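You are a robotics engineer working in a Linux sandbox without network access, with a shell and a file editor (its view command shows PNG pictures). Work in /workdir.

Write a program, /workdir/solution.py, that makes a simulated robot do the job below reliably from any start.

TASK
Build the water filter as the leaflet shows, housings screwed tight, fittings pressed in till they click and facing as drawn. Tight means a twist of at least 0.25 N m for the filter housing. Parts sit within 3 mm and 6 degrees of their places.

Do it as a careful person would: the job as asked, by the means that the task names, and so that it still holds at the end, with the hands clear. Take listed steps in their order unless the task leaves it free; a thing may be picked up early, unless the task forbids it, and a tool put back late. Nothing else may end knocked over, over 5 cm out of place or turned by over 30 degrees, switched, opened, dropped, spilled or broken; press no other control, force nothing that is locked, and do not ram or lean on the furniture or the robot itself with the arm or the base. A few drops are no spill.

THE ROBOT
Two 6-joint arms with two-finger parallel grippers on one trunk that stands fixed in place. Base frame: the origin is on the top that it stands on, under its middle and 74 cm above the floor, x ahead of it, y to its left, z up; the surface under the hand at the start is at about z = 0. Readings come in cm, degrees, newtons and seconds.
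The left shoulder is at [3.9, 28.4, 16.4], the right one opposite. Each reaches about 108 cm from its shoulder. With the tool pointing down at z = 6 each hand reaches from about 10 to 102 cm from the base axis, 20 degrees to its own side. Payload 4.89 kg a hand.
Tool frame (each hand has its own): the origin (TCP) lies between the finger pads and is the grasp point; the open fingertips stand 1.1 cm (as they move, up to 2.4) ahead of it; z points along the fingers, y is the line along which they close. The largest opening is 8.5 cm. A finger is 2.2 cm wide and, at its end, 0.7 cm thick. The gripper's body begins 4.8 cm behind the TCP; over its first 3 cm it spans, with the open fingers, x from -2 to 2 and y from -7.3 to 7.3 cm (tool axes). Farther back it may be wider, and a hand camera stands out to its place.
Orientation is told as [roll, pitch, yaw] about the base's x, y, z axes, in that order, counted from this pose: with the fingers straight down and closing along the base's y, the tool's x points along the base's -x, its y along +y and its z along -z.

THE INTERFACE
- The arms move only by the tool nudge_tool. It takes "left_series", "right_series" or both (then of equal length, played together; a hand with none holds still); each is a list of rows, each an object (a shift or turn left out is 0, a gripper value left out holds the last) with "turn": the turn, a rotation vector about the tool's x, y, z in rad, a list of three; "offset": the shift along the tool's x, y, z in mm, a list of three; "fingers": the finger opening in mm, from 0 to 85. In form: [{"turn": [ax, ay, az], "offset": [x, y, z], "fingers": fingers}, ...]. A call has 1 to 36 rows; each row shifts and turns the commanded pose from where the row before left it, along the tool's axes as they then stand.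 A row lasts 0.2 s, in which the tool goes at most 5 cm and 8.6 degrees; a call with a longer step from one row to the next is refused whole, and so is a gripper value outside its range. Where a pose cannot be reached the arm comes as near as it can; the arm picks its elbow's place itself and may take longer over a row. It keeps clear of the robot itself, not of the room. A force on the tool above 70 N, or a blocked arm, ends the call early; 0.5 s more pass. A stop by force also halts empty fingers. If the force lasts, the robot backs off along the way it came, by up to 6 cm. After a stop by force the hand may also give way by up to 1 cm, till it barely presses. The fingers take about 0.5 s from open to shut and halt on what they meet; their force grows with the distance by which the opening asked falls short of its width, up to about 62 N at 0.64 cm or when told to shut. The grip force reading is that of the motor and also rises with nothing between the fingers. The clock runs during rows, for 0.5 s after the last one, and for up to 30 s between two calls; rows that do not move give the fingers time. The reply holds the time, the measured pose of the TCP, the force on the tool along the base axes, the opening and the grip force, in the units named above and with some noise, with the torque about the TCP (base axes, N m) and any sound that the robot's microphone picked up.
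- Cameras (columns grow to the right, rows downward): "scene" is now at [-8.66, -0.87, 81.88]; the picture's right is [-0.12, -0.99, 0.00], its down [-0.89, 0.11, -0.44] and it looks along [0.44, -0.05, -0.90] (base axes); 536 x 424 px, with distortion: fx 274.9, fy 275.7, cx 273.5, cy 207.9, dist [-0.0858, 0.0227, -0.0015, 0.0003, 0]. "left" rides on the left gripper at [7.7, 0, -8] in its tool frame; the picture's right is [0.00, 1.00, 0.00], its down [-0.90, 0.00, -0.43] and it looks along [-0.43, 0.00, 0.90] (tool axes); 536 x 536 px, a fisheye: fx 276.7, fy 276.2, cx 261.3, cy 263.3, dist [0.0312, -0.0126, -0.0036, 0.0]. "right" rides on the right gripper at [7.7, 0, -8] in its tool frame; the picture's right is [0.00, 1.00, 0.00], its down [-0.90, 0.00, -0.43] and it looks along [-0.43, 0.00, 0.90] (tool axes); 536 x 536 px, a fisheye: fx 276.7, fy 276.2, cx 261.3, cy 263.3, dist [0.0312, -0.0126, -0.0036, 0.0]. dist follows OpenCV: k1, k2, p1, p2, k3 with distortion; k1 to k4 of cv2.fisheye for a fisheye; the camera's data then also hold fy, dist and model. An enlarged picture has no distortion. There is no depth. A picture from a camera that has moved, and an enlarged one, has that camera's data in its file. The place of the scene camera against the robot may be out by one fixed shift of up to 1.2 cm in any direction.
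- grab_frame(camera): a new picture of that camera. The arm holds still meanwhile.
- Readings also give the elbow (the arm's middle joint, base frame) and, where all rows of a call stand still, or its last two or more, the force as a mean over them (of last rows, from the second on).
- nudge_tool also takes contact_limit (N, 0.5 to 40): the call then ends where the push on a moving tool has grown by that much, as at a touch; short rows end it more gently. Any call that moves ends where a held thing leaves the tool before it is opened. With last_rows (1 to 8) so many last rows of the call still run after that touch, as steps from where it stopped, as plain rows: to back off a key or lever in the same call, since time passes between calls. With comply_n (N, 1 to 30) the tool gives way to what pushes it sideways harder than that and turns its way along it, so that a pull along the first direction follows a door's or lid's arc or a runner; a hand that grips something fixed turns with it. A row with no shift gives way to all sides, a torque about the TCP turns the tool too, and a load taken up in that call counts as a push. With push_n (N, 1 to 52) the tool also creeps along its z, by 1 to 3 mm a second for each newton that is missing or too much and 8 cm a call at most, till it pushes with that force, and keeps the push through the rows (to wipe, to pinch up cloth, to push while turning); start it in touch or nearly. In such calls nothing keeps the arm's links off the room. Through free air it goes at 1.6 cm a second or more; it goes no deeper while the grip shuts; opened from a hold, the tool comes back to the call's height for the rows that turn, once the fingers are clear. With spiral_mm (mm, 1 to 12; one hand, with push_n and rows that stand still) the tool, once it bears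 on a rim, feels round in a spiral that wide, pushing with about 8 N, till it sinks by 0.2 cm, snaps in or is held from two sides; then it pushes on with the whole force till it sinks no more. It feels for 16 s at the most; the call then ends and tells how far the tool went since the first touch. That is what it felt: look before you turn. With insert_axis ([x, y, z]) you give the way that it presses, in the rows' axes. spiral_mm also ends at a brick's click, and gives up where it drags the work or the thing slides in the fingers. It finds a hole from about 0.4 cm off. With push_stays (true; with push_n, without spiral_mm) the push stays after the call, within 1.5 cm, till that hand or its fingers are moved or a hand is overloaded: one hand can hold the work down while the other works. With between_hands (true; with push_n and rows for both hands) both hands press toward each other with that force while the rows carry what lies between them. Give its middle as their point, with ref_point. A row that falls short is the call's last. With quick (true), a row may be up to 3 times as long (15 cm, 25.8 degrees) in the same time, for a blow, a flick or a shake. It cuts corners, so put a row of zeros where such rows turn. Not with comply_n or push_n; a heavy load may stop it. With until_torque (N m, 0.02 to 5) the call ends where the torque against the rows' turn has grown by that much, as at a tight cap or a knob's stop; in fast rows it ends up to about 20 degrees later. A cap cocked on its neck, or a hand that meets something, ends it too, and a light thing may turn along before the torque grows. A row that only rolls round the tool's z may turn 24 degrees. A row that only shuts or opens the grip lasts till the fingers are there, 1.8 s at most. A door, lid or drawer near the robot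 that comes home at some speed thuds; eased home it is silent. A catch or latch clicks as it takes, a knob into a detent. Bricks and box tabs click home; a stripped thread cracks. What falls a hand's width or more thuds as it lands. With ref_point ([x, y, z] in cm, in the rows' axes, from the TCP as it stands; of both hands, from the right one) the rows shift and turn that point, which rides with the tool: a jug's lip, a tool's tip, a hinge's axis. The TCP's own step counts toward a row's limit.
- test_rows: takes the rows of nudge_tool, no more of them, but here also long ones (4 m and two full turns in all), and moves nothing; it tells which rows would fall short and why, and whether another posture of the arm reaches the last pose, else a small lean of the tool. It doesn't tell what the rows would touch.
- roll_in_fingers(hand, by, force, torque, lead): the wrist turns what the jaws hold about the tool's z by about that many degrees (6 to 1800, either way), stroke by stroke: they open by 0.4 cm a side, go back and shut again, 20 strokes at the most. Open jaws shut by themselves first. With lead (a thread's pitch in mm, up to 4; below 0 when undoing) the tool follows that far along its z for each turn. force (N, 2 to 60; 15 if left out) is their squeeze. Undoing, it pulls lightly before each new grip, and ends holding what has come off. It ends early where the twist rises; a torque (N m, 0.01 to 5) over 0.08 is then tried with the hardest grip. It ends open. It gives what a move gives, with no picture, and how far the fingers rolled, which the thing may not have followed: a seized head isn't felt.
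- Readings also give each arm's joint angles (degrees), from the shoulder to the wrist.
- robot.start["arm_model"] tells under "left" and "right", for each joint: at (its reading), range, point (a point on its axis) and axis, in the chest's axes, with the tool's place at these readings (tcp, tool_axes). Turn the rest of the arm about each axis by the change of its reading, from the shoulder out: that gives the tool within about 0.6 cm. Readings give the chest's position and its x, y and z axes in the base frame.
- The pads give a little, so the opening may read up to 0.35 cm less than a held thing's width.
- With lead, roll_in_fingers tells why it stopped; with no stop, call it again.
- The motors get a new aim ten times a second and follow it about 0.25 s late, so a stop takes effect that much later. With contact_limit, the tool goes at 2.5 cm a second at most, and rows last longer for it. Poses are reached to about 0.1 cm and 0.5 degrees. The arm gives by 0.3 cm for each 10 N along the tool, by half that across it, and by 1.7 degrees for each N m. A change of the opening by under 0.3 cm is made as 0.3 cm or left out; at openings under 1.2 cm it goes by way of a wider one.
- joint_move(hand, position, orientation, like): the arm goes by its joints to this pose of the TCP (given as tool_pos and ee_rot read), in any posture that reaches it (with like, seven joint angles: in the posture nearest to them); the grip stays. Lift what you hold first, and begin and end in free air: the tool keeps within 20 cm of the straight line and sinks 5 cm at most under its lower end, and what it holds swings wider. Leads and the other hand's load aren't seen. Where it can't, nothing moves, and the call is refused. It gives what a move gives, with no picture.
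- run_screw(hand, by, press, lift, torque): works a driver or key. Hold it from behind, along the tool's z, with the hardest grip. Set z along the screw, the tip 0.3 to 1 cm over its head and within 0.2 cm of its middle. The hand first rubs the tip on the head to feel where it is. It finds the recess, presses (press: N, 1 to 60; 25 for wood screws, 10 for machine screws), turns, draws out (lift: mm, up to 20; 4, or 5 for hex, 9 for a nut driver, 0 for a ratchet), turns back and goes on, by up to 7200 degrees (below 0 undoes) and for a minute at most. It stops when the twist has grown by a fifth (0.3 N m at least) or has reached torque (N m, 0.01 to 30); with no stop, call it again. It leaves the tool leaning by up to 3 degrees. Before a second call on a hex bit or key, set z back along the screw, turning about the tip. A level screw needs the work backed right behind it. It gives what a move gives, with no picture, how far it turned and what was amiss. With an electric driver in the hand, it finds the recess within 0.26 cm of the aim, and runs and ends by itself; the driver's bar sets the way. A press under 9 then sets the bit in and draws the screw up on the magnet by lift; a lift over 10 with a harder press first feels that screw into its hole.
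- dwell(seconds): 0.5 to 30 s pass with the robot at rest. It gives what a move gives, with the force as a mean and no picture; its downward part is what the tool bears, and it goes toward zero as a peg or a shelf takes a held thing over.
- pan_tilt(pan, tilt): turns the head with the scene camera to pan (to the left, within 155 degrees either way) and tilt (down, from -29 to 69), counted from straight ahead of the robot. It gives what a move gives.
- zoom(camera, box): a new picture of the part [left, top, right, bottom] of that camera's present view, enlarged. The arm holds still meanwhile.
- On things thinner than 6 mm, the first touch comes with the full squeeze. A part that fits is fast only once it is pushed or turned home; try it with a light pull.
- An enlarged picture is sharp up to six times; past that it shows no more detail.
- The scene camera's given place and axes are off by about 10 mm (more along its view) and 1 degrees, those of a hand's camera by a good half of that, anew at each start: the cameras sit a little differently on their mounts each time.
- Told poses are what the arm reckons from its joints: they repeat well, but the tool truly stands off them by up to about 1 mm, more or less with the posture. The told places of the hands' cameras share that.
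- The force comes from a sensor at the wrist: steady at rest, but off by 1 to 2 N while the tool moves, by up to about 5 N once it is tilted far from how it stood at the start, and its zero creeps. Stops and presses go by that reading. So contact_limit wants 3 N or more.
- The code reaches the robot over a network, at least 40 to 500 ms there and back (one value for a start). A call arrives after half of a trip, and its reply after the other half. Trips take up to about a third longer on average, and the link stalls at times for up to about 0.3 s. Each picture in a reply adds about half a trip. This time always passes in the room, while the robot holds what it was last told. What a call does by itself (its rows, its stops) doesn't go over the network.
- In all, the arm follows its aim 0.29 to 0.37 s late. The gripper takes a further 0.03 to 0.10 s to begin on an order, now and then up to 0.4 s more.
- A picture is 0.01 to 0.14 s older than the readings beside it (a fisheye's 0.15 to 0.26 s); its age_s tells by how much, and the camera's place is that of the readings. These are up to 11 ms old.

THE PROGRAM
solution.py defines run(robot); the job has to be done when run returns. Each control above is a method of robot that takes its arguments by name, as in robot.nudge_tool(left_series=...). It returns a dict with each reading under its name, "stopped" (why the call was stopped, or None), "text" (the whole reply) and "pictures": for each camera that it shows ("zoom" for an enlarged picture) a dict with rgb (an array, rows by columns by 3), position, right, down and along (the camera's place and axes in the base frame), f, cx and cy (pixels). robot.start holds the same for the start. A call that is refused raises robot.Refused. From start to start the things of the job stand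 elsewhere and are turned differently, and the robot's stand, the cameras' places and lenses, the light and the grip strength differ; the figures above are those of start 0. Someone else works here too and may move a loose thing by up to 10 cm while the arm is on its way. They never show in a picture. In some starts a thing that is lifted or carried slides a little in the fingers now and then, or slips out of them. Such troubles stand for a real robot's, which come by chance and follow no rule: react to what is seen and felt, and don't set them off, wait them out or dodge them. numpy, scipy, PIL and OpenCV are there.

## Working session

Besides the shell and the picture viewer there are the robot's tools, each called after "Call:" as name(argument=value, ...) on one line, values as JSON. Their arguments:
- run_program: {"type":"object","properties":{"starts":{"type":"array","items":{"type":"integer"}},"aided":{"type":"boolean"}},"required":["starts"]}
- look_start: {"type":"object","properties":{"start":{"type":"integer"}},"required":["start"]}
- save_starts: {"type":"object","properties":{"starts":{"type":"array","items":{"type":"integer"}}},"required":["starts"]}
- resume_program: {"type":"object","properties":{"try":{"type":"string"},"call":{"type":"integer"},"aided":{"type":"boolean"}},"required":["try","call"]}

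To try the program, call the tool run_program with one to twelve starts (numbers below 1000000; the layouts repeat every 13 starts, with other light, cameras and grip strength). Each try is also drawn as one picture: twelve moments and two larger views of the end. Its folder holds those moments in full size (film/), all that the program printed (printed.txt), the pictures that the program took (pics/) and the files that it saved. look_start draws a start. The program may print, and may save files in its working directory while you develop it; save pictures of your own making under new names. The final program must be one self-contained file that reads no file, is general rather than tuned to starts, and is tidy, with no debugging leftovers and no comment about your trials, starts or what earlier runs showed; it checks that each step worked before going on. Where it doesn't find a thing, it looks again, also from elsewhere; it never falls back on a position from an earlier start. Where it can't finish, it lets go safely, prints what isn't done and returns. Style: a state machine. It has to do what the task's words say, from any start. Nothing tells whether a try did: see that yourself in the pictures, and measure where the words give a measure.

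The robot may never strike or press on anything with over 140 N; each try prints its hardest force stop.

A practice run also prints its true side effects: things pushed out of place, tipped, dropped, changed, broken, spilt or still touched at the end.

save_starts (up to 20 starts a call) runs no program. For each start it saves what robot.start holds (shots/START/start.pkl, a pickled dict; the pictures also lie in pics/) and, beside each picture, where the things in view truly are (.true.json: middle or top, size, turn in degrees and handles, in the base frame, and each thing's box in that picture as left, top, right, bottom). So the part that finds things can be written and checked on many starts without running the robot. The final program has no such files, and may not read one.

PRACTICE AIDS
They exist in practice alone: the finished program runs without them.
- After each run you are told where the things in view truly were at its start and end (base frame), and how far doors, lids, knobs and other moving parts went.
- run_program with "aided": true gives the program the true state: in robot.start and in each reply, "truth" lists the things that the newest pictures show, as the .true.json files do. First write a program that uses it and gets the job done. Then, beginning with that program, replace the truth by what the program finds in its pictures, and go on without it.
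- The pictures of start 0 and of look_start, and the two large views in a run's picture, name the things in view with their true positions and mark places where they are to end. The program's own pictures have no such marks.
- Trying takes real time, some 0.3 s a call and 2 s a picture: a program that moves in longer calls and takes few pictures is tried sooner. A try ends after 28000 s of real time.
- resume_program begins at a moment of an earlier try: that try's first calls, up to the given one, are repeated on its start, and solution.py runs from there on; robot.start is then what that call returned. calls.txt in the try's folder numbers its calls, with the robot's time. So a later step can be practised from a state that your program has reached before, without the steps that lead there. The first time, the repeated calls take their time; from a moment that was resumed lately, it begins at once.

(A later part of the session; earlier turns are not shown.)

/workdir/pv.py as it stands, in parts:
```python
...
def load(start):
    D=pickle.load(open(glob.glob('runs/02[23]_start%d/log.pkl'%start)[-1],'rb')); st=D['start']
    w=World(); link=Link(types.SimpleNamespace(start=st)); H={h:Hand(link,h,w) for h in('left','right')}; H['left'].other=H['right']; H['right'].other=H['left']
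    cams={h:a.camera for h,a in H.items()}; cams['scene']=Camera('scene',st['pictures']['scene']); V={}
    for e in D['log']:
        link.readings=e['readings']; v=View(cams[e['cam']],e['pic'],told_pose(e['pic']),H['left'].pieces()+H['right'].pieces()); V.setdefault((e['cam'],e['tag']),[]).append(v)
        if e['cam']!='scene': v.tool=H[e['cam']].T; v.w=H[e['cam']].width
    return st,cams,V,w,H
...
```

View /workdir/v/a.png

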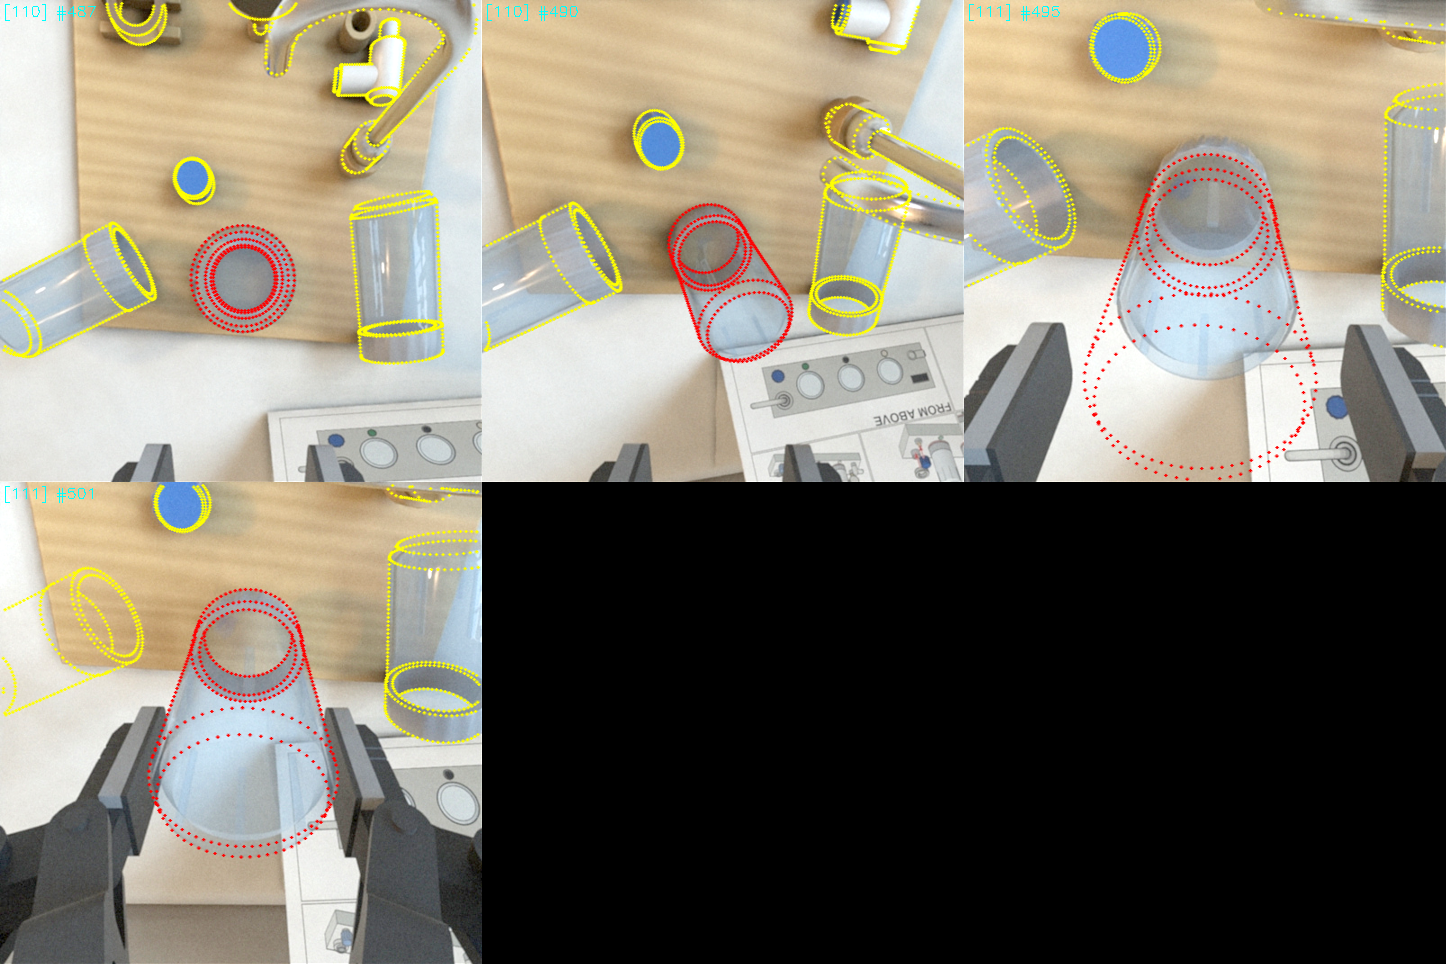

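```bash
cd /workdir; cat > t59.py <<'E'
# big moves of things that were not being handled
import sys,pickle,glob,numpy as np,os
W={'gasket': 'gasket', 'white cartridge': 'white filter', 'black cartridge': 'black', 'green cartridge': 'green', 'plug': 'plug', 'housing': 'housing', 'gauge': 'gauge', 'elbow': 'elbow', 'knob': 'knob', 'collar': 'collar', 'spout': 'spout'}
for run in sys.argv[1:]:
    if not os.path.exists(run+'/states.pkl'): continue
    S=pickle.load(open(run+'/states.pkl','rb')); st=pickle.load(open(run+'/start.pkl','rb')); known=[(t['name'],np.array(t['centre'])) for t in st.get('truth') or []]
    if not known: continue
    for k,s in enumerate(S):
        for p in s['pics']:
            r=p['readings']; tools=[np.array(r[h+'_tool_pos']) for h in('left','right')]
            for t in r.get('truth') or []:
                c=np.array(t['centre'])
                if not any(n==t['name'] and np.linalg.norm(c-d)<1.5 for n,d in known):
                    had=any(n==t['name'] for n,d in known); known.append((t['name'],c))
                    if had and c[2]<4.5 and min(np.linalg.norm(c-x) for x in tools)>9 and 'base' not in t['name']:
                        held=s['before']['things'][s['before']['thing']][0] if s['before']['thing'] is not None else None
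                        print(run[5:],'L%d'%(int(run.split('start')[1])%13),k,s['name'],held,'->',t['name'],c,t.get('tilt'))
E
python3 t59.py runs/03[0-3]_start* runs/041_start* 2>&1 | cut -c1-150
```

```text
030_start53 L1 111 locate housing -> filter housing [46.  -8.   2.7] 90
030_start53 L1 145 locate gauge -> pressure gauge [45.8 -8.1  0.9] 90
030_start53 L1 152 locate gauge -> pressure gauge [22.1  8.   0.9] 90
030_start53 L1 169 locate elbow -> inlet elbow [ 35.9 -14.    0.9] 90
030_start53 L1 176 locate elbow -> inlet elbow [ 26.5 -29.8   3.5] 0
030_start57 L5 135 locate gauge -> pressure gauge [ 30.2 -35.1   4.4] 0
030_start57 L5 152 locate elbow -> inlet elbow [ 47.7 -14.1   0.9] 90
030_start57 L5 159 locate elbow -> inlet elbow [ 29.3 -29.    3.5] 0
030_start58 L6 113 locate housing -> red gasket [33.3 -9.1  3.4] 0
030_start58 L6 149 locate gauge -> pressure gauge [37.9  4.2  0.9] 90
030_start58 L6 166 locate elbow -> inlet elbow [26.   8.   0.9] 90
030_start58 L6 173 locate elbow -> inlet elbow [ 23.2 -30.    3.5] 0
030_start59 L7 94 locate plug -> blue cartridge plug [ 35.9 -14.    1.2] 41
030_start59 L7 114 locate housing -> red gasket [34.3  0.   3.4] 0
030_start59 L7 124 locate housing -> red gasket [25.7 -0.2  3.4] 0
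030_start61 L9 104 locate housing -> red gasket [19.6  2.5  3.4] 0
030_start61 L9 131 locate gauge -> pressure gauge [ 29.2 -35.5   4.4] 0
030_start61 L9 152 locate elbow -> inlet elbow [39.4  3.8  0.9] 90
030_start61 L9 159 locate elbow -> inlet elbow [ 28.2 -29.6   3.5] 0
030_start61 L9 172 pick elbow -> red gasket [26.1 -3.   3.4] 0
030_start61 L9 178 locate elbow -> inlet elbow [ 30.1 -29.2   3.5] 0
030_start62 L10 126 locate housing -> red gasket [31.9 -1.7  3.4] 0
030_start62 L10 143 locate gauge -> pressure gauge [ 32.2 -39.1   4.4] 0
030_start62 L10 160 locate elbow -> inlet elbow [48.1  5.9  0.9] 90
030_start62 L10 167 locate elbow -> inlet elbow [ 31.1 -33.2   3.5] 0
031_start64 L12 17 pick gasket -> blue cartridge plug [38.4 43.1  2.2] 0
031_start64 L12 116 sight None -> red gasket [22.  10.2  3.4] 0
031_start64 L12 127 sight None -> red gasket [29.2  5.8  3.4] 0
031_start64 L12 147 locate gauge -> pressure gauge [36.  17.9  0.9] 90
031_start64 L12 165 locate elbow -> inlet elbow [35.9 17.8  0.9] 90
031_start64 L12 172 locate elbow -> inlet elbow [ 28.6 -21.1   3.5] 0
031_start65 L0 123 sight None -> red gasket [28.4 -3.2  3.4] 0
031_start65 L0 168 locate elbow -> inlet elbow [ 28.3 -29.9   3.5] 0
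031_start66 L1 146 locate housing -> filter housing [43.1 -9.5  2.7] 90
031_start66 L1 164 locate gauge -> pressure gauge [44.1 -9.9  0.9] 90
031_start66 L1 165 pick gauge -> pressure gauge [ 34.7 -12.2   0.9] 90
031_start66 L1 197 locate elbow -> inlet elbow [ 34.  -16.2   0.9] 90
031_start66 L1 204 locate elbow -> inlet elbow [ 26.8 -29.8   3.5] 0
031_start67 L2 112 sight None -> red gasket [21.2  3.6  3.4] 0
031_start67 L2 143 locate gauge -> pressure gauge [ 29.2 -35.6   4.4] 0
031_start68 L3 20 seek None -> red gasket [27.1 31.9  1.9] 18
031_start68 L3 127 pick housing -> filter housing [ 12.9 -63.5   2.7] 90
031_start68 L3 128 bring housing -> filter housing [  7.8 -65.8   2.7] 90
031_start68 L3 163 locate housing -> filter housing [41.4 -8.   2.7] 90
031_start68 L3 192 locate elbow -> inlet elbow [ 32.  -14.1   0.9] 90
031_start68 L3 199 locate elbow -> inlet elbow [ 29.4 -27.5   3.5] 0
031_start69 L4 134 sight None -> red gasket [33.9 -9.   3.4] 0
031_start69 L4 154 locate elbow -> inlet elbow [ 28.2 -29.4   3.5] 0
031_start71 L6 54 inspect black cartridge -> black filter cartridge [28.5 10.2  1.7] 90
031_start71 L6 129 sight None -> red gasket [33.4 -8.8  3.4] 0
031_start71 L6 146 seek None -> filter housing [ 37.6 -19.7   2.7] 90
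031_start71 L6 164 sight None -> red gasket [17.1 -3.3  3.4] 0
031_start71 L6 191 locate elbow -> inlet elbow [26.3  7.7  0.9] 90
031_start71 L6 195 seek None -> inlet elbow [ 19.7 -28.3   1.5] 91
031_start71 L6 212 locate elbow -> inlet elbow [ 23.2 -30.4   3.5] 0
031_start72 L7 69 locate green cartridge -> green filter cartridge [ 38.3 -13.9   4.3] 0
031_start72 L7 108 locate plug -> blue cartridge plug [ 38.  -14.    1.2] 41
031_start72 L7 159 locate gauge -> pressure gauge [ 39.9 -13.9   0.9] 90
031_start72 L7 179 locate elbow -> inlet elbow [ 39.8 -13.8   0.9] 90
031_start72 L7 186 locate elbow -> inlet elbow [ 28.3 -29.8   3.5] 0
032_start72 L7 0 inspect gauge -> red gasket [17.3 -0.6  3.5] 0
032_start72 L7 0 inspect gauge -> red gasket [25.8 -0.3  3.5] 0
032_start72 L7 0 inspect gauge -> red gasket [34.3  0.   3.4] 0
033_start79 L1 121 locate housing -> filter housing [45.8 -7.9  2.7] 90
033_start79 L1 164 locate gauge -> pressure gauge [ 28.1 -35.1   4.4] 0
033_start79 L1 182 locate elbow -> inlet elbow [ 37.9 -12.1   0.9] 90
033_start79 L1 189 locate elbow -> inlet elbow [ 26.5 -29.8   3.5] 0
033_start81 L3 104 pick housing -> filter housing [  8.5 -65.7   2.7] 90
033_start81 L3 112 sight None -> red gasket [32.6  2.3  3.4] 0
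033_start81 L3 140 locate housing -> filter housing [42.9 -8.   2.7] 90
033_start81 L3 169 locate elbow -> inlet elbow [ 34.1 -14.2   0.9] 90
033_start81 L3 176 locate elbow -> inlet elbow [ 29.2 -27.4   3.5] 0
033_start83 L5 123 sight None -> red gasket [32.1 -5.8  3.4] 0
033_start83 L5 143 locate gauge -> pressure gauge [ 30.2 -35.1   4.4] 0
033_start83 L5 150 inspect gauge -> pressure gauge [53.3  5.3  1.5] 68
033_start84 L6 134 sight None -> red gasket [17.2 -3.4  3.4] 0
033_start84 L6 143 locate gauge -> pressure gauge [ 24.2 -35.6   4.4] 0
033_start84 L6 161 locate elbow -> inlet elbow [26.   7.9  0.9] 90
033_start84 L6 168 locate elbow -> inlet elbow [ 23.1 -30.2   3.5] 0
033_start85 L7 32 seek None -> red gasket [37.5 33.6  1.8] 12
033_start85 L7 32 seek None -> blue cartridge plug [41.1 28.   2.2] 40
033_start85 L7 173 locate gauge -> pressure gauge [ 40.2 -13.9   0.9] 90
033_start85 L7 180 locate gauge -> pressure gauge [ 29.4 -35.8   4.4] 0
033_start85 L7 195 seek None -> inlet elbow [28.5 -6.9  0.9] 90
033_start85 L7 209 locate elbow -> inlet elbow [ 40.  -13.9   0.9] 90
033_start85 L7 216 locate elbow -> inlet elbow [ 28.1 -29.8   3.5] 0
033_start86 L8 123 sight None -> red gasket [31.3  5.3  3.4] 0
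033_start86 L8 132 locate housing -> filter housing [43.7 -3.9  2.7] 90
033_start86 L8 157 locate gauge -> pressure gauge [ 28.7 -25.4   4.4] 0
033_start86 L8 175 locate elbow -> inlet elbow [46.  -3.8  0.9] 90
033_start87 L9 22 inspect gasket -> red gasket [9.3 5.2 2. ] 42
033_start88 L10 112 sight None -> red gasket [23.9  1.1  3.4] 0
033_start88 L10 150 locate gauge -> pressure gauge [ 32.5 -39.4   4.4] 0
033_start88 L10 168 locate elbow -> inlet elbow [36.   7.9  0.9] 90
033_start88 L10 175 locate elbow -> inlet elbow [ 31.2 -33.3   3.5] 0
033_start89 L11 1 survey None -> red gasket [24.2 41.3  2.1] 0
041_start100 L9 141 sight None -> red gasket [32.7 -8.1  3.4] 0
041_start100 L9 150 locate gauge -> pressure gauge [ 29.1 -35.5   4.4] 0
041_start100 L9 168 locate elbow -> inlet elbow [ 47.9 -15.9   0.9] 90
041_start100 L9 175 locate elbow -> inlet elbow [ 28.1 -29.5   3.5] 0
041_start101 L10 112 sight None -> red gasket [24.1  1.2  3.4] 0
041_start101 L10 134 sight None -> red gasket [40.  -4.6  3.4] 0
041_start101 L10 143 locate gauge -> pressure gauge [ 32.3 -39.2   4.4] 0
041_start101 L10 168 locate elbow -> inlet elbow [ 31.2 -33.2   3.5] 0
041_start103 L12 88 pick plug -> blue cartridge plug [42.2 32.4  2.2] 0
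041_start103 L12 164 locate gauge -> pressure gauge [ 29.6 -27.2   4.4] 0
041_start103 L12 171 inspect gauge -> pressure gauge [45.2 21.3  1.5] 68
041_start103 L12 205 locate elbow -> inlet elbow [22.1 -6.   0.9] 90
041_start103 L12 212 locate elbow -> inlet elbow [ 28.7 -21.2   3.5] 0
041_start91 L0 112 sight None -> red gasket [36.5 -6.1  3.4] 0
041_start91 L0 143 locate gauge -> pressure gauge [42.1  6.   0.9] 90
041_start91 L0 150 locate gauge -> pressure gauge [ 29.2 -35.5   4.4] 0
041_start91 L0 182 locate elbow -> inlet elbow [ 28.3 -30.    3.5] 0
041_start92 L1 32 locate gasket -> red gasket [30.8 36.   2.1] 0
041_start92 L1 122 sight None -> red gasket [38.6  4.   3.4] 0
041_start92 L1 158 sight None -> red gasket [25.  -6.4  3.4] 0
041_start92 L1 174 locate gauge -> pressure gauge [ 28.1 -35.1   4.4] 0
041_start92 L1 192 locate elbow -> inlet elbow [45.9 -8.1  0.9] 90
041_start92 L1 199 locate elbow -> inlet elbow [ 26.6 -29.8   3.5] 0
041_start93 L2 143 locate gauge -> pressure gauge [ 29.3 -35.4   4.4] 0
041_start94 L3 111 pick housing -> filter housing [  8.6 -65.7   2.7] 90
041_start94 L3 176 locate elbow -> inlet elbow [ 27.9 -14.1   0.9] 90
041_start94 L3 183 locate elbow -> inlet elbow [ 29.4 -27.3   3.5] 0
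041_start96 L5 143 locate gauge -> pressure gauge [ 30.2 -35.    4.4] 0
041_start96 L5 168 locate elbow -> inlet elbow [ 29.4 -29.    3.5] 0
041_start97 L6 32 seek None -> red gasket [28.  22.6  1.9] 14
041_start97 L6 154 locate gauge -> pressure gauge [ 24.2 -35.6   4.4] 0
041_start97 L6 172 locate elbow -> inlet elbow [26.   8.   0.9] 90
041_start97 L6 179 locate elbow -> inlet elbow [ 23.1 -30.3   3.5] 0
041_start99 L8 54 seek None -> black filter cartridge [45.9 21.   1.7] 90
041_start99 L8 78 pick plug -> blue cartridge plug [47.4 41.2  2.2] 0
041_start99 L8 147 locate housing -> filter housing [43.8 -3.9  2.7] 90
041_start99 L8 165 locate gauge -> pressure gauge [34.  18.   0.9] 90
041_start99 L8 172 locate gauge -> pressure gauge [ 28.7 -25.4   4.4] 0
041_start99 L8 190 locate elbow -> inlet elbow [22.  15.9  0.9] 90
041_start99 L8 197 locate elbow -> inlet elbow [ 27.4 -19.4   3.5] 0
```

Call:
run_program(starts=[108,109,110,111,112,113,115,116,117,118,119,121], aided=true)

```text
start 108: the program ran to its end; ended at 1900 s after 1047 calls; force stops 0; side effects: none; picture: runs/042_start108/film.png
truly, at the start (base frame, cm): water filter base middle [25.6, -7.5, 2.5], turned -11.0 degrees; red gasket middle [29.2, 36.3, 2.1], turned -90.0 degrees; white filter cartridge middle [47.2, 26.3, 5.3], turned 104.0 degrees; blue cartridge plug middle [36.5, 26.6, 2.2], turned -73.0 degrees; red gasket middle [29.2, 28.5, 2.1], turned -90.0 degrees; black filter cartridge middle [41.8, 46.7, 1.6], turned -90.0 degrees; blue cartridge plug middle [45.1, 20.7, 2.2], turned -7.0 degrees; red gasket middle [29.2, 20.7, 2.1], turned -90.0 degrees; green filter cartridge middle [40.7, 34.0, 5.3], turned -43.0 degrees; blue cartridge plug middle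 [41.5, 28.2, 2.2], turned 1.0 degrees; spout collar middle [29.2, -43.0, 2.3], turned -90.0 degrees; filter housing middle [43.4, -19.0, 2.7], turned 124.0 degrees; filter housing middle [50.1, -35.0, 3.5], turned 0.0 degrees; filter housing middle [48.0, -42.9, 3.7], turned 53.0 degrees; inlet elbow middle [31.1, -26.5, 1.9], turned -143.0 degrees; pressure gauge middle [35.8, -46.7, 1.9], turned -47.0 degrees
truly, at the end (base frame, cm): water filter base middle [25.4, -7.5, 2.5], turned -11.0 degrees; red gasket middle [33.8, -9.3, 3.4], turned 119.0 degrees; white filter cartridge middle [17.1, -5.8, 7.5], turned 107.0 degrees; blue cartridge plug middle [25.5, -7.5, 12.1], turned -73.0 degrees; red gasket middle [17.1, -5.9, 3.5], turned -87.0 degrees; black filter cartridge middle [25.5, -7.5, 7.5], turned -85.0 degrees; blue cartridge plug middle [33.9, -9.1, 12.1], turned -15.0 degrees; red gasket middle [25.5, -7.6, 3.4], turned -89.0 degrees; green filter cartridge middle [33.8, -9.2, 7.5], turned -40.0 degrees; blue cartridge plug middle [17.0, -5.8, 12.1], turned 5.0 degrees; spout collar middle [39.9, -8.4, 3.7], turned -146.0 degrees; filter housing middle [17.1, -5.9, 8.7], turned 99.0 degrees; filter housing middle [33.8, -9.2, 8.7], turned 10.0 degrees; filter housing middle [25.4, -7.5, 8.7], turned -17.0 degrees; inlet elbow middle [9.9, -6.9, 5.5], turned -12.0 degrees; pressure gauge middle [11.9, -2.4, 6.4], turned -12.0 degrees
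The filter is built.
END todo 0 troubles 4 real 2634

start 109: the program ran to its end; ended at 619 s after 373 calls; force stops 0; side effects: none; picture: runs/042_start109/film.png
truly, at the start (base frame, cm): water filter base middle [32.2, -5.8, 2.5], turned -160.0 degrees; red gasket middle [29.1, 34.5, 2.1], turned -85.0 degrees; white filter cartridge middle [45.9, 24.8, 5.3], turned -49.0 degrees; blue cartridge plug middle [36.7, 35.1, 2.4], turned -85.0 degrees; red gasket middle [29.7, 26.7, 2.1], turned -85.0 degrees; black filter cartridge middle [45.5, 16.5, 5.3], turned -109.0 degrees; blue cartridge plug middle [43.5, 36.9, 2.2], turned -84.0 degrees; red gasket middle [30.4, 18.9, 2.1], turned -85.0 degrees; green filter cartridge middle [48.6, 36.6, 5.3], turned 84.0 degrees; blue cartridge plug middle [37.9, 19.5, 2.4], turned -85.0 degrees; spout collar middle [29.8, -42.5, 2.3], turned -93.0 degrees; filter housing middle [46.1, -27.3, 6.0], turned -93.0 degrees; filter housing middle [48.4, -35.3, 3.7], turned 42.0 degrees; filter housing middle [44.2, -45.9, 3.7], turned 92.0 degrees; inlet elbow middle [32.2, -27.7, 1.9], turned 96.0 degrees; pressure gauge middle [32.7, -35.4, 1.9], turned -8.0 degrees
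truly, at the end (base frame, cm): water filter base middle [30.4, -0.7, 2.5], turned -177.0 degrees; red gasket middle [22.1, -1.2, 4.6], turned -91.0 degrees; white filter cartridge middle [45.9, 24.8, 5.3], turned -49.0 degrees; blue cartridge plug middle [36.7, 35.1, 2.4], turned -85.0 degrees; red gasket middle [38.9, -0.3, 3.5], turned -95.0 degrees; black filter cartridge middle [45.5, 16.5, 5.3], turned -109.0 degrees; blue cartridge plug middle [43.5, 36.9, 2.2], turned -84.0 degrees; red gasket middle [30.4, -0.7, 3.5], turned -98.0 degrees; green filter cartridge middle [48.6, 36.6, 5.3], turned 84.0 degrees; blue cartridge plug middle [37.9, 19.5, 2.4], turned -85.0 degrees; spout collar middle [29.8, -42.5, 2.3], turned -93.0 degrees; filter housing middle [46.1, -27.3, 6.0], turned -93.0 degrees; filter housing middle [48.4, -35.3, 3.7], turned 43.0 degrees; filter housing middle [44.2, -46.0, 3.7], turned -93.0 degrees; inlet elbow middle [32.2, -27.7, 1.9], turned 96.0 degrees; pressure gauge middle [32.7, -35.4, 1.9], turned -8.0 degrees
Not done: gasket at the green dot, white cartridge at the white dot, black cartridge at the black dot, green cartridge at the green dot, plug at the white dot, plug at the black dot, plug at the green dot, housing at the white dot, housing at the black dot, housing at the green dot, gauge, elbow, knob, collar, spout
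END todo 15 troubles 7 real 1041

start 110: the program ran to its end; ended at 2190 s after 1079 calls; force stops 0; side effects: none; picture: runs/042_start110/film.png
truly, at the start (base frame, cm): water filter base middle [25.2, -6.2, 2.5], turned 161.0 degrees; red gasket middle [25.2, 36.7, 2.1], turned -89.0 degrees; white filter cartridge middle [39.3, 28.0, 5.3], turned 20.0 degrees; blue cartridge plug middle [34.4, 40.5, 2.2], turned 94.0 degrees; red gasket middle [25.4, 28.9, 2.1], turned -89.0 degrees; black filter cartridge middle [38.3, 21.4, 5.3], turned -119.0 degrees; blue cartridge plug middle [33.0, 29.1, 2.4], turned -89.0 degrees; red gasket middle [25.5, 21.1, 2.1], turned -89.0 degrees; green filter cartridge middle [33.7, 34.3, 5.3], turned 78.0 degrees; blue cartridge plug middle [32.2, 24.2, 2.2], turned -77.0 degrees; spout collar middle [24.2, -43.0, 2.3], turned -90.0 degrees; filter housing middle [32.7, -45.4, 3.7], turned -32.0 degrees; filter housing middle [38.0, -27.0, 3.7], turned 129.0 degrees; filter housing middle [43.2, -43.3, 3.7], turned 172.0 degrees; inlet elbow middle [39.5, -34.3, 1.9], turned -47.0 degrees; pressure gauge middle [27.0, -26.9, 1.9], turned 174.0 degrees
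truly, at the end (base frame, cm): water filter base middle [25.2, -6.4, 2.5], turned 161.0 degrees; red gasket middle [17.2, -3.7, 3.4], turned -92.0 degrees; white filter cartridge middle [33.2, -9.1, 7.5], turned 18.0 degrees; blue cartridge plug middle [17.1, -3.7, 12.1], turned 96.0 degrees; red gasket middle [25.1, -6.4, 3.4], turned -88.0 degrees; black filter cartridge middle [25.1, -6.4, 7.5], turned -121.0 degrees; blue cartridge plug middle [33.2, -9.1, 12.1], turned -91.0 degrees; red gasket middle [33.3, -9.1, 3.5], turned -93.0 degrees; green filter cartridge middle [17.1, -3.6, 7.5], turned 75.0 degrees; blue cartridge plug middle [25.1, -6.5, 12.1], turned -76.0 degrees; spout collar middle [11.0, -3.8, 3.7], turned -153.0 degrees; filter housing middle [25.2, -6.4, 8.7], turned 98.0 degrees; filter housing middle [17.1, -3.7, 8.7], turned -145.0 degrees; filter housing middle [33.2, -9.1, 8.7], turned 68.0 degrees; inlet elbow middle [40.5, -9.0, 5.5], turned 160.0 degrees; pressure gauge middle [38.0, -13.2, 6.4], turned 162.0 degrees
The filter is built.
END todo 0 troubles 0 real 2783

start 111: the program ran to its end; ended at 1817 s after 1153 calls; force stops 0; side effects: none; picture: runs/042_start111/film.png
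truly, at the start (base frame, cm): water filter base middle [25.7, -0.1, 2.5], turned -179.0 degrees; red gasket middle [29.2, 36.3, 2.1], turned -90.0 degrees; white filter cartridge middle [43.9, 16.6, 5.3], turned -32.0 degrees; blue cartridge plug middle [38.7, 30.3, 2.2], turned -80.0 degrees; red gasket middle [29.2, 28.5, 2.1], turned -90.0 degrees; black filter cartridge middle [45.5, 23.0, 5.3], turned 46.0 degrees; blue cartridge plug middle [50.2, 39.9, 1.2], turned -160.0 degrees; red gasket middle [29.2, 20.7, 2.1], turned -90.0 degrees; green filter cartridge middle [46.9, 29.5, 5.3], turned -104.0 degrees; blue cartridge plug middle [35.6, 14.1, 1.2], turned 159.0 degrees; spout collar middle [29.5, -43.3, 2.3], turned -89.0 degrees; filter housing middle [46.4, -25.8, 3.7], turned -82.0 degrees; filter housing middle [45.0, -35.5, 6.0], turned -89.0 degrees; filter housing middle [48.4, -43.6, 3.7], turned 59.0 degrees; inlet elbow middle [29.4, -27.5, 1.9], turned 110.0 degrees; pressure gauge middle [40.0, -37.9, 1.9], turned -88.0 degrees
truly, at the end (base frame, cm): water filter base middle [25.7, -0.3, 2.5], turned -179.0 degrees; red gasket middle [17.2, -0.4, 3.4], turned -135.0 degrees; white filter cartridge middle [34.1, -0.1, 7.5], turned -31.0 degrees; blue cartridge plug middle [34.2, -0.1, 12.1], turned -77.0 degrees; red gasket middle [25.8, -0.4, 3.4], turned -88.0 degrees; black filter cartridge middle [25.6, -0.3, 7.5], turned 47.0 degrees; blue cartridge plug middle [25.7, -0.3, 12.1], turned -160.0 degrees; red gasket middle [34.3, -0.2, 3.4], turned -88.0 degrees; green filter cartridge middle [17.2, -0.5, 7.5], turned -102.0 degrees; blue cartridge plug middle [17.2, -0.4, 12.1], turned 14.0 degrees; spout collar middle [11.5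, -2.5, 3.7], turned 46.0 degrees; filter housing middle [17.2, -0.4, 8.7], turned 87.0 degrees; filter housing middle [34.2, -0.2, 8.7], turned -78.0 degrees; filter housing middle [25.7, -0.3, 8.7], turned 11.0 degrees; inlet elbow middle [41.0, 2.4, 5.5], turned -179.0 degrees; pressure gauge middle [40.0, -2.5, 6.4], turned -180.0 degrees
The filter is built.
END todo 0 troubles 2 real 2563

start 112: the program ran to its end; ended at 1638 s after 1038 calls; force stops 0; side effects: none; picture: runs/042_start112/film.png
truly, at the start (base frame, cm): water filter base middle [31.3, 5.3, 2.5], turned 19.0 degrees; red gasket middle [29.9, 45.6, 2.1], turned -88.0 degrees; white filter cartridge middle [49.2, 48.5, 5.3], turned 2.0 degrees; blue cartridge plug middle [37.2, 47.7, 2.2], turned -133.0 degrees; red gasket middle [30.2, 37.9, 2.1], turned -88.0 degrees; black filter cartridge middle [47.4, 20.8, 1.7], turned 3.0 degrees; blue cartridge plug middle [36.9, 36.6, 2.2], turned -34.0 degrees; red gasket middle [30.6, 30.1, 2.1], turned -88.0 degrees; green filter cartridge middle [42.7, 43.2, 5.3], turned -169.0 degrees; blue cartridge plug middle [42.6, 35.2, 2.2], turned -84.0 degrees; spout collar middle [29.1, -33.0, 2.3], turned -87.0 degrees; filter housing middle [47.7, -2.7, 2.7], turned -132.0 degrees; filter housing middle [44.3, -24.6, 6.0], turned -87.0 degrees; filter housing middle [46.7, -36.2, 3.7], turned -96.0 degrees; inlet elbow middle [31.0, -17.3, 1.9], turned -64.0 degrees; pressure gauge middle [29.0, -22.8, 1.9], turned 68.0 degrees
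truly, at the end (base frame, cm): water filter base middle [31.3, 5.2, 2.5], turned 19.0 degrees; red gasket middle [39.2, 8.0, 3.4], turned -82.0 degrees; white filter cartridge middle [23.2, 2.4, 7.5], turned 7.0 degrees; blue cartridge plug middle [31.4, 5.3, 12.1], turned -135.0 degrees; red gasket middle [23.3, 2.4, 3.4], turned -84.0 degrees; black filter cartridge middle [31.3, 5.3, 7.5], turned -35.0 degrees; blue cartridge plug middle [39.3, 8.1, 12.1], turned -28.0 degrees; red gasket middle [31.3, 5.2, 3.5], turned -82.0 degrees; green filter cartridge middle [39.2, 8.1, 7.5], turned -164.0 degrees; blue cartridge plug middle [23.2, 2.4, 12.1], turned -104.0 degrees; spout collar middle [44.0, 11.9, 3.7], turned -113.0 degrees; filter housing middle [39.3, 8.1, 8.7], turned -166.0 degrees; filter housing middle [23.3, 2.4, 8.7], turned -86.0 degrees; filter housing middle [31.3, 5.2, 8.7], turned 30.0 degrees; inlet elbow middle [17.6, -2.1, 5.5], turned 19.0 degrees; pressure gauge middle [17.0, 2.7, 6.4], turned 20.0 degrees
The filter is built.
END todo 0 troubles 1 real 2380

start 113: the program ran to its end; ended at 1643 s after 986 calls; force stops 0; side effects: none; picture: runs/042_start113/film.png
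truly, at the start (base frame, cm): water filter base middle [26.2, -2.7, 2.5], turned -38.0 degrees; red gasket middle [29.2, 36.3, 2.1], turned -90.0 degrees; white filter cartridge middle [47.8, 27.6, 5.3], turned -91.0 degrees; blue cartridge plug middle [39.3, 30.7, 2.2], turned 174.0 degrees; red gasket middle [29.2, 28.5, 2.1], turned -90.0 degrees; black filter cartridge middle [43.1, 19.5, 5.3], turned -101.0 degrees; blue cartridge plug middle [36.8, 25.7, 2.2], turned -21.0 degrees; red gasket middle [29.2, 20.7, 2.1], turned -90.0 degrees; green filter cartridge middle [44.0, 40.2, 5.3], turned -168.0 degrees; blue cartridge plug middle [50.2, 34.5, 1.2], turned -28.0 degrees; spout collar middle [29.2, -43.0, 2.3], turned -90.0 degrees; filter housing middle [43.7, -25.1, 3.7], turned -14.0 degrees; filter housing middle [47.8, -33.4, 3.7], turned -173.0 degrees; filter housing middle [47.6, -44.2, 3.7], turned 29.0 degrees; inlet elbow middle [33.8, -23.0, 1.4], turned 111.0 degrees; pressure gauge middle [41.0, -44.5, 1.9], turned 8.0 degrees
truly, at the end (base frame, cm): water filter base middle [26.2, -2.8, 2.5], turned -38.0 degrees; red gasket middle [32.9, -8.1, 3.5], turned -78.0 degrees; white filter cartridge middle [19.5, 2.5, 7.5], turned -98.0 degrees; blue cartridge plug middle [19.5, 2.5, 12.1], turned 170.0 degrees; red gasket middle [26.3, -2.8, 3.4], turned -83.0 degrees; black filter cartridge middle [26.1, -2.8, 7.5], turned -95.0 degrees; blue cartridge plug middle [26.2, -2.8, 12.1], turned -15.0 degrees; red gasket middle [19.6, 2.5, 3.4], turned -83.0 degrees; green filter cartridge middle [32.8, -8.0, 7.5], turned -160.0 degrees; blue cartridge plug middle [32.8, -8.1, 12.1], turned -23.0 degrees; spout collar middle [38.6, -10.1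, 3.7], turned 6.0 degrees; filter housing middle [26.2, -2.8, 8.7], turned 76.0 degrees; filter housing middle [32.9, -8.1, 8.7], turned -43.0 degrees; filter housing middle [19.5, 2.5, 8.7], turned -164.0 degrees; inlet elbow middle [12.7, 4.9, 5.5], turned -39.0 degrees; pressure gauge middle [16.5, 8.0, 6.4], turned -38.0 degrees
The filter is built.
END todo 0 troubles 1 real 2457

start 115: the program ran to its end; ended at 1498 s after 948 calls; force stops 0; side effects: none; picture: runs/042_start115/film.png
truly, at the start (base frame, cm): water filter base middle [23.9, -3.1, 2.5], turned 22.0 degrees; red gasket middle [24.2, 41.3, 2.1], turned -90.0 degrees; white filter cartridge middle [41.0, 35.8, 5.3], turned -121.0 degrees; blue cartridge plug middle [35.8, 37.2, 2.2], turned 176.0 degrees; red gasket middle [24.2, 33.5, 2.1], turned -90.0 degrees; black filter cartridge middle [40.8, 26.8, 5.3], turned 1.0 degrees; blue cartridge plug middle [40.3, 19.8, 1.2], turned 43.0 degrees; red gasket middle [24.2, 25.7, 2.1], turned -90.0 degrees; green filter cartridge middle [34.1, 24.2, 5.3], turned -97.0 degrees; blue cartridge plug middle [38.3, 46.5, 1.2], turned -67.0 degrees; spout collar middle [24.2, -38.0, 2.3], turned -90.0 degrees; filter housing middle [39.8, -22.1, 6.0], turned -90.0 degrees; filter housing middle [39.8, -30.5, 6.0], turned -90.0 degrees; filter housing middle [36.1, -39.8, 3.7], turned 89.0 degrees; inlet elbow middle [24.2, -23.4, 3.5], turned -90.0 degrees; pressure gauge middle [24.2, -30.5, 4.4], turned -90.0 degrees
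truly, at the end (base frame, cm): water filter base middle [23.8, -3.1, 2.5], turned 22.0 degrees; red gasket middle [31.7, 0.2, 3.4], turned -81.0 degrees; white filter cartridge middle [15.9, -6.3, 7.5], turned -117.0 degrees; blue cartridge plug middle [15.8, -6.3, 12.1], turned 170.0 degrees; red gasket middle [23.8, -3.0, 3.4], turned -99.0 degrees; black filter cartridge middle [23.7, -3.0, 7.5], turned -6.0 degrees; blue cartridge plug middle [31.7, 0.0, 12.1], turned 48.0 degrees; red gasket middle [15.9, -6.4, 3.4], turned -77.0 degrees; green filter cartridge middle [31.6, 0.1, 7.5], turned -105.0 degrees; blue cartridge plug middle [23.8, -3.0, 12.1], turned -75.0 degrees; spout collar middle [36.3, 4.2, 3.7], turned -98.0 degrees; filter housing middle [23.8, -3.1, 8.7], turned -87.0 degrees; filter housing middle [15.9, -6.3, 8.7], turned -103.0 degrees; filter housing middle [31.6, 0.1, 8.7], turned 92.0 degrees; inlet elbow middle [10.5, -11.1, 5.5], turned 22.0 degrees; pressure gauge middle [9.6, -6.3, 6.4], turned 22.0 degrees
The filter is built.
END todo 0 troubles 0 real 2327

start 116: the program ran to its end; ended at 1901 s after 1026 calls; force stops 0; side effects: none; picture: runs/042_start116/film.png
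truly, at the start (base frame, cm): water filter base middle [29.3, 5.9, 2.5], turned -32.0 degrees; red gasket middle [29.2, 46.3, 2.1], turned -90.0 degrees; white filter cartridge middle [47.4, 40.9, 5.3], turned -21.0 degrees; blue cartridge plug middle [35.5, 40.7, 2.2], turned -157.0 degrees; red gasket middle [29.2, 38.5, 2.1], turned -90.0 degrees; black filter cartridge middle [39.6, 26.9, 5.3], turned -133.0 degrees; blue cartridge plug middle [41.7, 47.7, 2.2], turned 43.0 degrees; red gasket middle [29.2, 30.7, 2.1], turned -90.0 degrees; green filter cartridge middle [46.6, 27.5, 5.3], turned 12.0 degrees; blue cartridge plug middle [42.3, 41.8, 2.2], turned -92.0 degrees; spout collar middle [29.5, -34.7, 2.3], turned -90.0 degrees; filter housing middle [45.2, -18.9, 6.0], turned -90.0 degrees; filter housing middle [49.3, -28.7, 3.7], turned 10.0 degrees; filter housing middle [41.9, -37.1, 3.7], turned -114.0 degrees; inlet elbow middle [33.9, -12.4, 0.9], turned -58.0 degrees; pressure gauge middle [32.9, -20.0, 1.9], turned -20.0 degrees
truly, at the end (base frame, cm): water filter base middle [29.2, 5.8, 2.5], turned -31.0 degrees; red gasket middle [29.2, 5.7, 3.4], turned -98.0 degrees; white filter cartridge middle [21.9, 10.2, 7.5], turned -21.0 degrees; blue cartridge plug middle [36.4, 1.2, 12.1], turned -149.0 degrees; red gasket middle [36.5, 1.3, 3.4], turned -91.0 degrees; black filter cartridge middle [29.1, 5.8, 7.5], turned -137.0 degrees; blue cartridge plug middle [21.9, 10.1, 12.1], turned 45.0 degrees; red gasket middle [22.0, 10.2, 3.4], turned -90.0 degrees; green filter cartridge middle [36.4, 1.3, 7.5], turned 12.0 degrees; blue cartridge plug middle [29.2, 5.7, 12.1], turned -104.0 degrees; spout collar middle [42.5, 0.0, 3.7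], turned -167.0 degrees; filter housing middle [21.9, 10.2, 8.7], turned -96.0 degrees; filter housing middle [36.4, 1.3, 8.7], turned 71.0 degrees; filter housing middle [29.2, 5.8, 8.7], turned 142.0 degrees; inlet elbow middle [14.8, 11.7, 5.5], turned -31.0 degrees; pressure gauge middle [18.2, 15.2, 6.4], turned -31.0 degrees
The filter is built.
END todo 0 troubles 1 real 2546

start 117: the program ran to its end; ended at 2171 s after 1043 calls; force stops 0; side effects: none; picture: runs/042_start117/film.png
truly, at the start (base frame, cm): water filter base middle [28.4, -3.1, 2.5], turned 160.0 degrees; red gasket middle [29.2, 36.3, 2.1], turned -90.0 degrees; white filter cartridge middle [44.5, 31.3, 5.3], turned 170.0 degrees; blue cartridge plug middle [50.1, 38.8, 1.4], turned 22.0 degrees; red gasket middle [29.2, 28.5, 2.1], turned -90.0 degrees; black filter cartridge middle [35.3, 30.7, 5.3], turned -177.0 degrees; blue cartridge plug middle [36.7, 24.6, 2.2], turned -139.0 degrees; red gasket middle [29.2, 20.7, 2.1], turned -90.0 degrees; green filter cartridge middle [39.7, 36.6, 5.3], turned 101.0 degrees; blue cartridge plug middle [39.3, 18.1, 2.2], turned -30.0 degrees; spout collar middle [29.2, -43.0, 2.3], turned -90.0 degrees; filter housing middle [44.8, -27.1, 6.0], turned -90.0 degrees; filter housing middle [44.8, -35.5, 6.0], turned -90.0 degrees; filter housing middle [46.2, -45.3, 3.7], turned 91.0 degrees; inlet elbow middle [35.5, -22.5, 1.4], turned 94.0 degrees; pressure gauge middle [31.1, -27.9, 1.9], turned 57.0 degrees
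truly, at the end (base frame, cm): water filter base middle [28.4, -3.1, 2.5], turned 160.0 degrees; red gasket middle [28.4, -3.1, 3.5], turned -95.0 degrees; white filter cartridge middle [36.3, -6.0, 7.5], turned 165.0 degrees; blue cartridge plug middle [20.4, -0.2, 12.1], turned 8.0 degrees; red gasket middle [20.4, -0.2, 3.4], turned -95.0 degrees; black filter cartridge middle [28.3, -3.0, 7.5], turned 179.0 degrees; blue cartridge plug middle [36.4, -6.0, 12.1], turned -138.0 degrees; red gasket middle [36.4, -6.0, 3.4], turned -96.0 degrees; green filter cartridge middle [20.4, -0.1, 7.5], turned 111.0 degrees; blue cartridge plug middle [28.3, -3.0, 12.1], turned -30.0 degrees; spout collar middle [14.2, 0.0, 3.7], turned -140.0 degrees; filter housing middle [28.4, -3.1, 8.7], turned -99.0 degrees; filter housing middle [36.3, -6.0, 8.7], turned -101.0 degrees; filter housing middle [20.4, -0.1, 8.7], turned 65.0 degrees; inlet elbow middle [43.6, -6.1, 5.5], turned 160.0 degrees; pressure gauge middle [41.0, -10.2, 6.4], turned 160.0 degrees
The filter is built.
END todo 0 troubles 0 real 2821

start 118: the program ran to its end; ended at 1714 s after 1076 calls; force stops 0; side effects: none; picture: runs/042_start118/film.png
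truly, at the start (base frame, cm): water filter base middle [31.8, -1.1, 2.5], turned -142.0 degrees; red gasket middle [29.2, 36.3, 2.1], turned -90.0 degrees; white filter cartridge middle [44.5, 28.5, 5.3], turned -90.0 degrees; blue cartridge plug middle [36.8, 36.3, 2.4], turned -90.0 degrees; red gasket middle [29.2, 28.5, 2.1], turned -90.0 degrees; black filter cartridge middle [44.8, 23.1, 5.3], turned -48.0 degrees; blue cartridge plug middle [50.9, 32.5, 1.2], turned -146.0 degrees; red gasket middle [29.2, 20.7, 2.1], turned -90.0 degrees; green filter cartridge middle [42.3, 37.7, 5.3], turned 35.0 degrees; blue cartridge plug middle [36.8, 20.7, 2.4], turned -90.0 degrees; spout collar middle [29.0, -42.6, 2.3], turned -83.0 degrees; filter housing middle [43.5, -27.3, 3.7], turned -108.0 degrees; filter housing middle [41.4, -35.7, 3.7], turned -172.0 degrees; filter housing middle [48.6, -45.2, 3.6], turned -83.0 degrees; inlet elbow middle [48.2, -33.9, 1.9], turned 75.0 degrees; pressure gauge middle [31.1, -37.6, 1.9], turned -127.0 degrees
truly, at the end (base frame, cm): water filter base middle [31.8, -1.2, 2.5], turned -142.0 degrees; red gasket middle [25.2, -6.6, 3.4], turned -97.0 degrees; white filter cartridge middle [38.5, 4.0, 7.5], turned -83.0 degrees; blue cartridge plug middle [38.5, 4.0, 12.1], turned -98.0 degrees; red gasket middle [38.5, 3.9, 3.5], turned -96.0 degrees; black filter cartridge middle [31.8, -1.2, 7.5], turned -56.0 degrees; blue cartridge plug middle [25.2, -6.5, 12.1], turned -142.0 degrees; red gasket middle [31.9, -1.3, 3.4], turned -97.0 degrees; green filter cartridge middle [25.1, -6.4, 7.5], turned 28.0 degrees; blue cartridge plug middle [31.8, -1.2, 12.1], turned -93.0 degrees; spout collar middle [21.8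, -11.7, 3.7], turned -90.0 degrees; filter housing middle [25.1, -6.5, 8.7], turned -166.0 degrees; filter housing middle [31.8, -1.2, 8.7], turned -133.0 degrees; filter housing middle [38.5, 4.0, 8.7], turned 29.0 degrees; inlet elbow middle [42.4, 10.2, 5.5], turned -143.0 degrees; pressure gauge middle [44.5, 5.7, 6.4], turned -142.0 degrees
The filter is built.
END todo 0 troubles 0 real 2491

start 119: the program ran to its end; ended at 1867 s after 1174 calls; force stops 0; side effects: none; picture: runs/042_start119/film.png
truly, at the start (base frame, cm): water filter base middle [28.1, -1.3, 2.5], turned -36.0 degrees; red gasket middle [30.5, 35.8, 2.1], turned -91.0 degrees; white filter cartridge middle [49.0, 25.2, 5.3], turned -39.0 degrees; blue cartridge plug middle [43.2, 36.6, 2.2], turned -176.0 degrees; red gasket middle [30.4, 28.0, 2.1], turned -91.0 degrees; black filter cartridge middle [41.7, 17.8, 5.3], turned -170.0 degrees; blue cartridge plug middle [42.7, 25.3, 2.2], turned 14.0 degrees; red gasket middle [30.2, 20.2, 2.1], turned -91.0 degrees; green filter cartridge middle [36.6, 45.3, 1.6], turned -3.0 degrees; blue cartridge plug middle [48.5, 36.4, 2.2], turned -60.0 degrees; spout collar middle [29.2, -43.0, 2.3], turned -90.0 degrees; filter housing middle [47.1, -24.6, 3.7], turned -111.0 degrees; filter housing middle [46.7, -36.3, 3.7], turned 126.0 degrees; filter housing middle [49.2, -44.7, 3.7], turned 6.0 degrees; inlet elbow middle [29.2, -28.4, 3.5], turned -90.0 degrees; pressure gauge middle [30.3, -37.1, 1.9], turned 82.0 degrees
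truly, at the end (base frame, cm): water filter base middle [28.0, -1.3, 2.5], turned -36.0 degrees; red gasket middle [21.2, 3.7, 3.5], turned -99.0 degrees; white filter cartridge middle [21.2, 3.8, 7.5], turned -47.0 degrees; blue cartridge plug middle [21.2, 3.8, 12.1], turned -174.0 degrees; red gasket middle [28.0, -1.4, 3.4], turned -96.0 degrees; black filter cartridge middle [28.0, -1.3, 7.5], turned 176.0 degrees; blue cartridge plug middle [28.0, -1.3, 12.1], turned 6.0 degrees; red gasket middle [34.8, -6.4, 3.4], turned -98.0 degrees; green filter cartridge middle [34.8, -6.4, 7.5], turned -21.0 degrees; blue cartridge plug middle [34.8, -6.4, 12.1], turned -61.0 degrees; spout collar middle [40.7, -8.2, 3.7], turned 9.0 degrees; filter housing middle [34.8, -6.4, 8.7], turned 2.0 degrees; filter housing middle [28.0, -1.3, 8.7], turned 29.0 degrees; filter housing middle [21.1, 3.7, 8.7], turned 5.0 degrees; inlet elbow middle [14.2, 5.9, 5.5], turned -36.0 degrees; pressure gauge middle [17.9, 9.1, 6.4], turned -36.0 degrees
Not done: spout
END todo 1 troubles 8 real 2767

start 121: the program ran to its end; ended at 1512 s after 978 calls; force stops 0; side effects: none; picture: runs/042_start121/film.png
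truly, at the start (base frame, cm): water filter base middle [25.6, -7.5, 2.5], turned -11.0 degrees; red gasket middle [29.2, 36.3, 2.1], turned -90.0 degrees; white filter cartridge middle [47.2, 26.3, 5.3], turned 104.0 degrees; blue cartridge plug middle [36.5, 26.6, 2.2], turned -73.0 degrees; red gasket middle [29.2, 28.5, 2.1], turned -90.0 degrees; black filter cartridge middle [41.7, 46.7, 1.6], turned -90.0 degrees; blue cartridge plug middle [45.1, 20.7, 2.2], turned -7.0 degrees; red gasket middle [29.2, 20.7, 2.1], turned -90.0 degrees; green filter cartridge middle [40.7, 34.0, 5.3], turned -43.0 degrees; blue cartridge plug middle [41.5, 28.2, 2.2], turned 1.0 degrees; spout collar middle [29.2, -43.0, 2.3], turned -90.0 degrees; filter housing middle [43.4, -18.9, 2.7], turned 124.0 degrees; filter housing middle [50.1, -35.0, 3.5], turned 0.0 degrees; filter housing middle [48.0, -42.9, 3.7], turned 53.0 degrees; inlet elbow middle [31.1, -26.5, 1.9], turned -143.0 degrees; pressure gauge middle [35.8, -46.7, 1.9], turned -47.0 degrees
truly, at the end (base frame, cm): water filter base middle [25.6, -7.5, 2.5], turned -11.0 degrees; red gasket middle [33.9, -9.3, 3.4], turned -85.0 degrees; white filter cartridge middle [17.2, -5.8, 7.5], turned 108.0 degrees; blue cartridge plug middle [33.9, -9.2, 12.1], turned -69.0 degrees; red gasket middle [25.6, -7.6, 3.4], turned -86.0 degrees; black filter cartridge middle [25.5, -7.5, 7.5], turned -86.0 degrees; blue cartridge plug middle [25.5, -7.6, 12.1], turned -3.0 degrees; red gasket middle [17.2, -6.0, 3.4], turned -87.0 degrees; green filter cartridge middle [33.9, -9.2, 7.5], turned -40.0 degrees; blue cartridge plug middle [17.2, -5.9, 12.1], turned 1.0 degrees; spout collar middle [39.9, -8.3, 3.7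], turned 34.0 degrees; filter housing middle [17.2, -5.9, 8.7], turned 87.0 degrees; filter housing middle [33.9, -9.2, 8.7], turned -19.0 degrees; filter housing middle [25.6, -7.5, 8.7], turned -32.0 degrees; inlet elbow middle [10.0, -6.9, 5.5], turned -11.0 degrees; pressure gauge middle [12.0, -2.4, 6.4], turned -11.0 degrees
The filter is built.
END todo 0 troubles 1 real 2293
```

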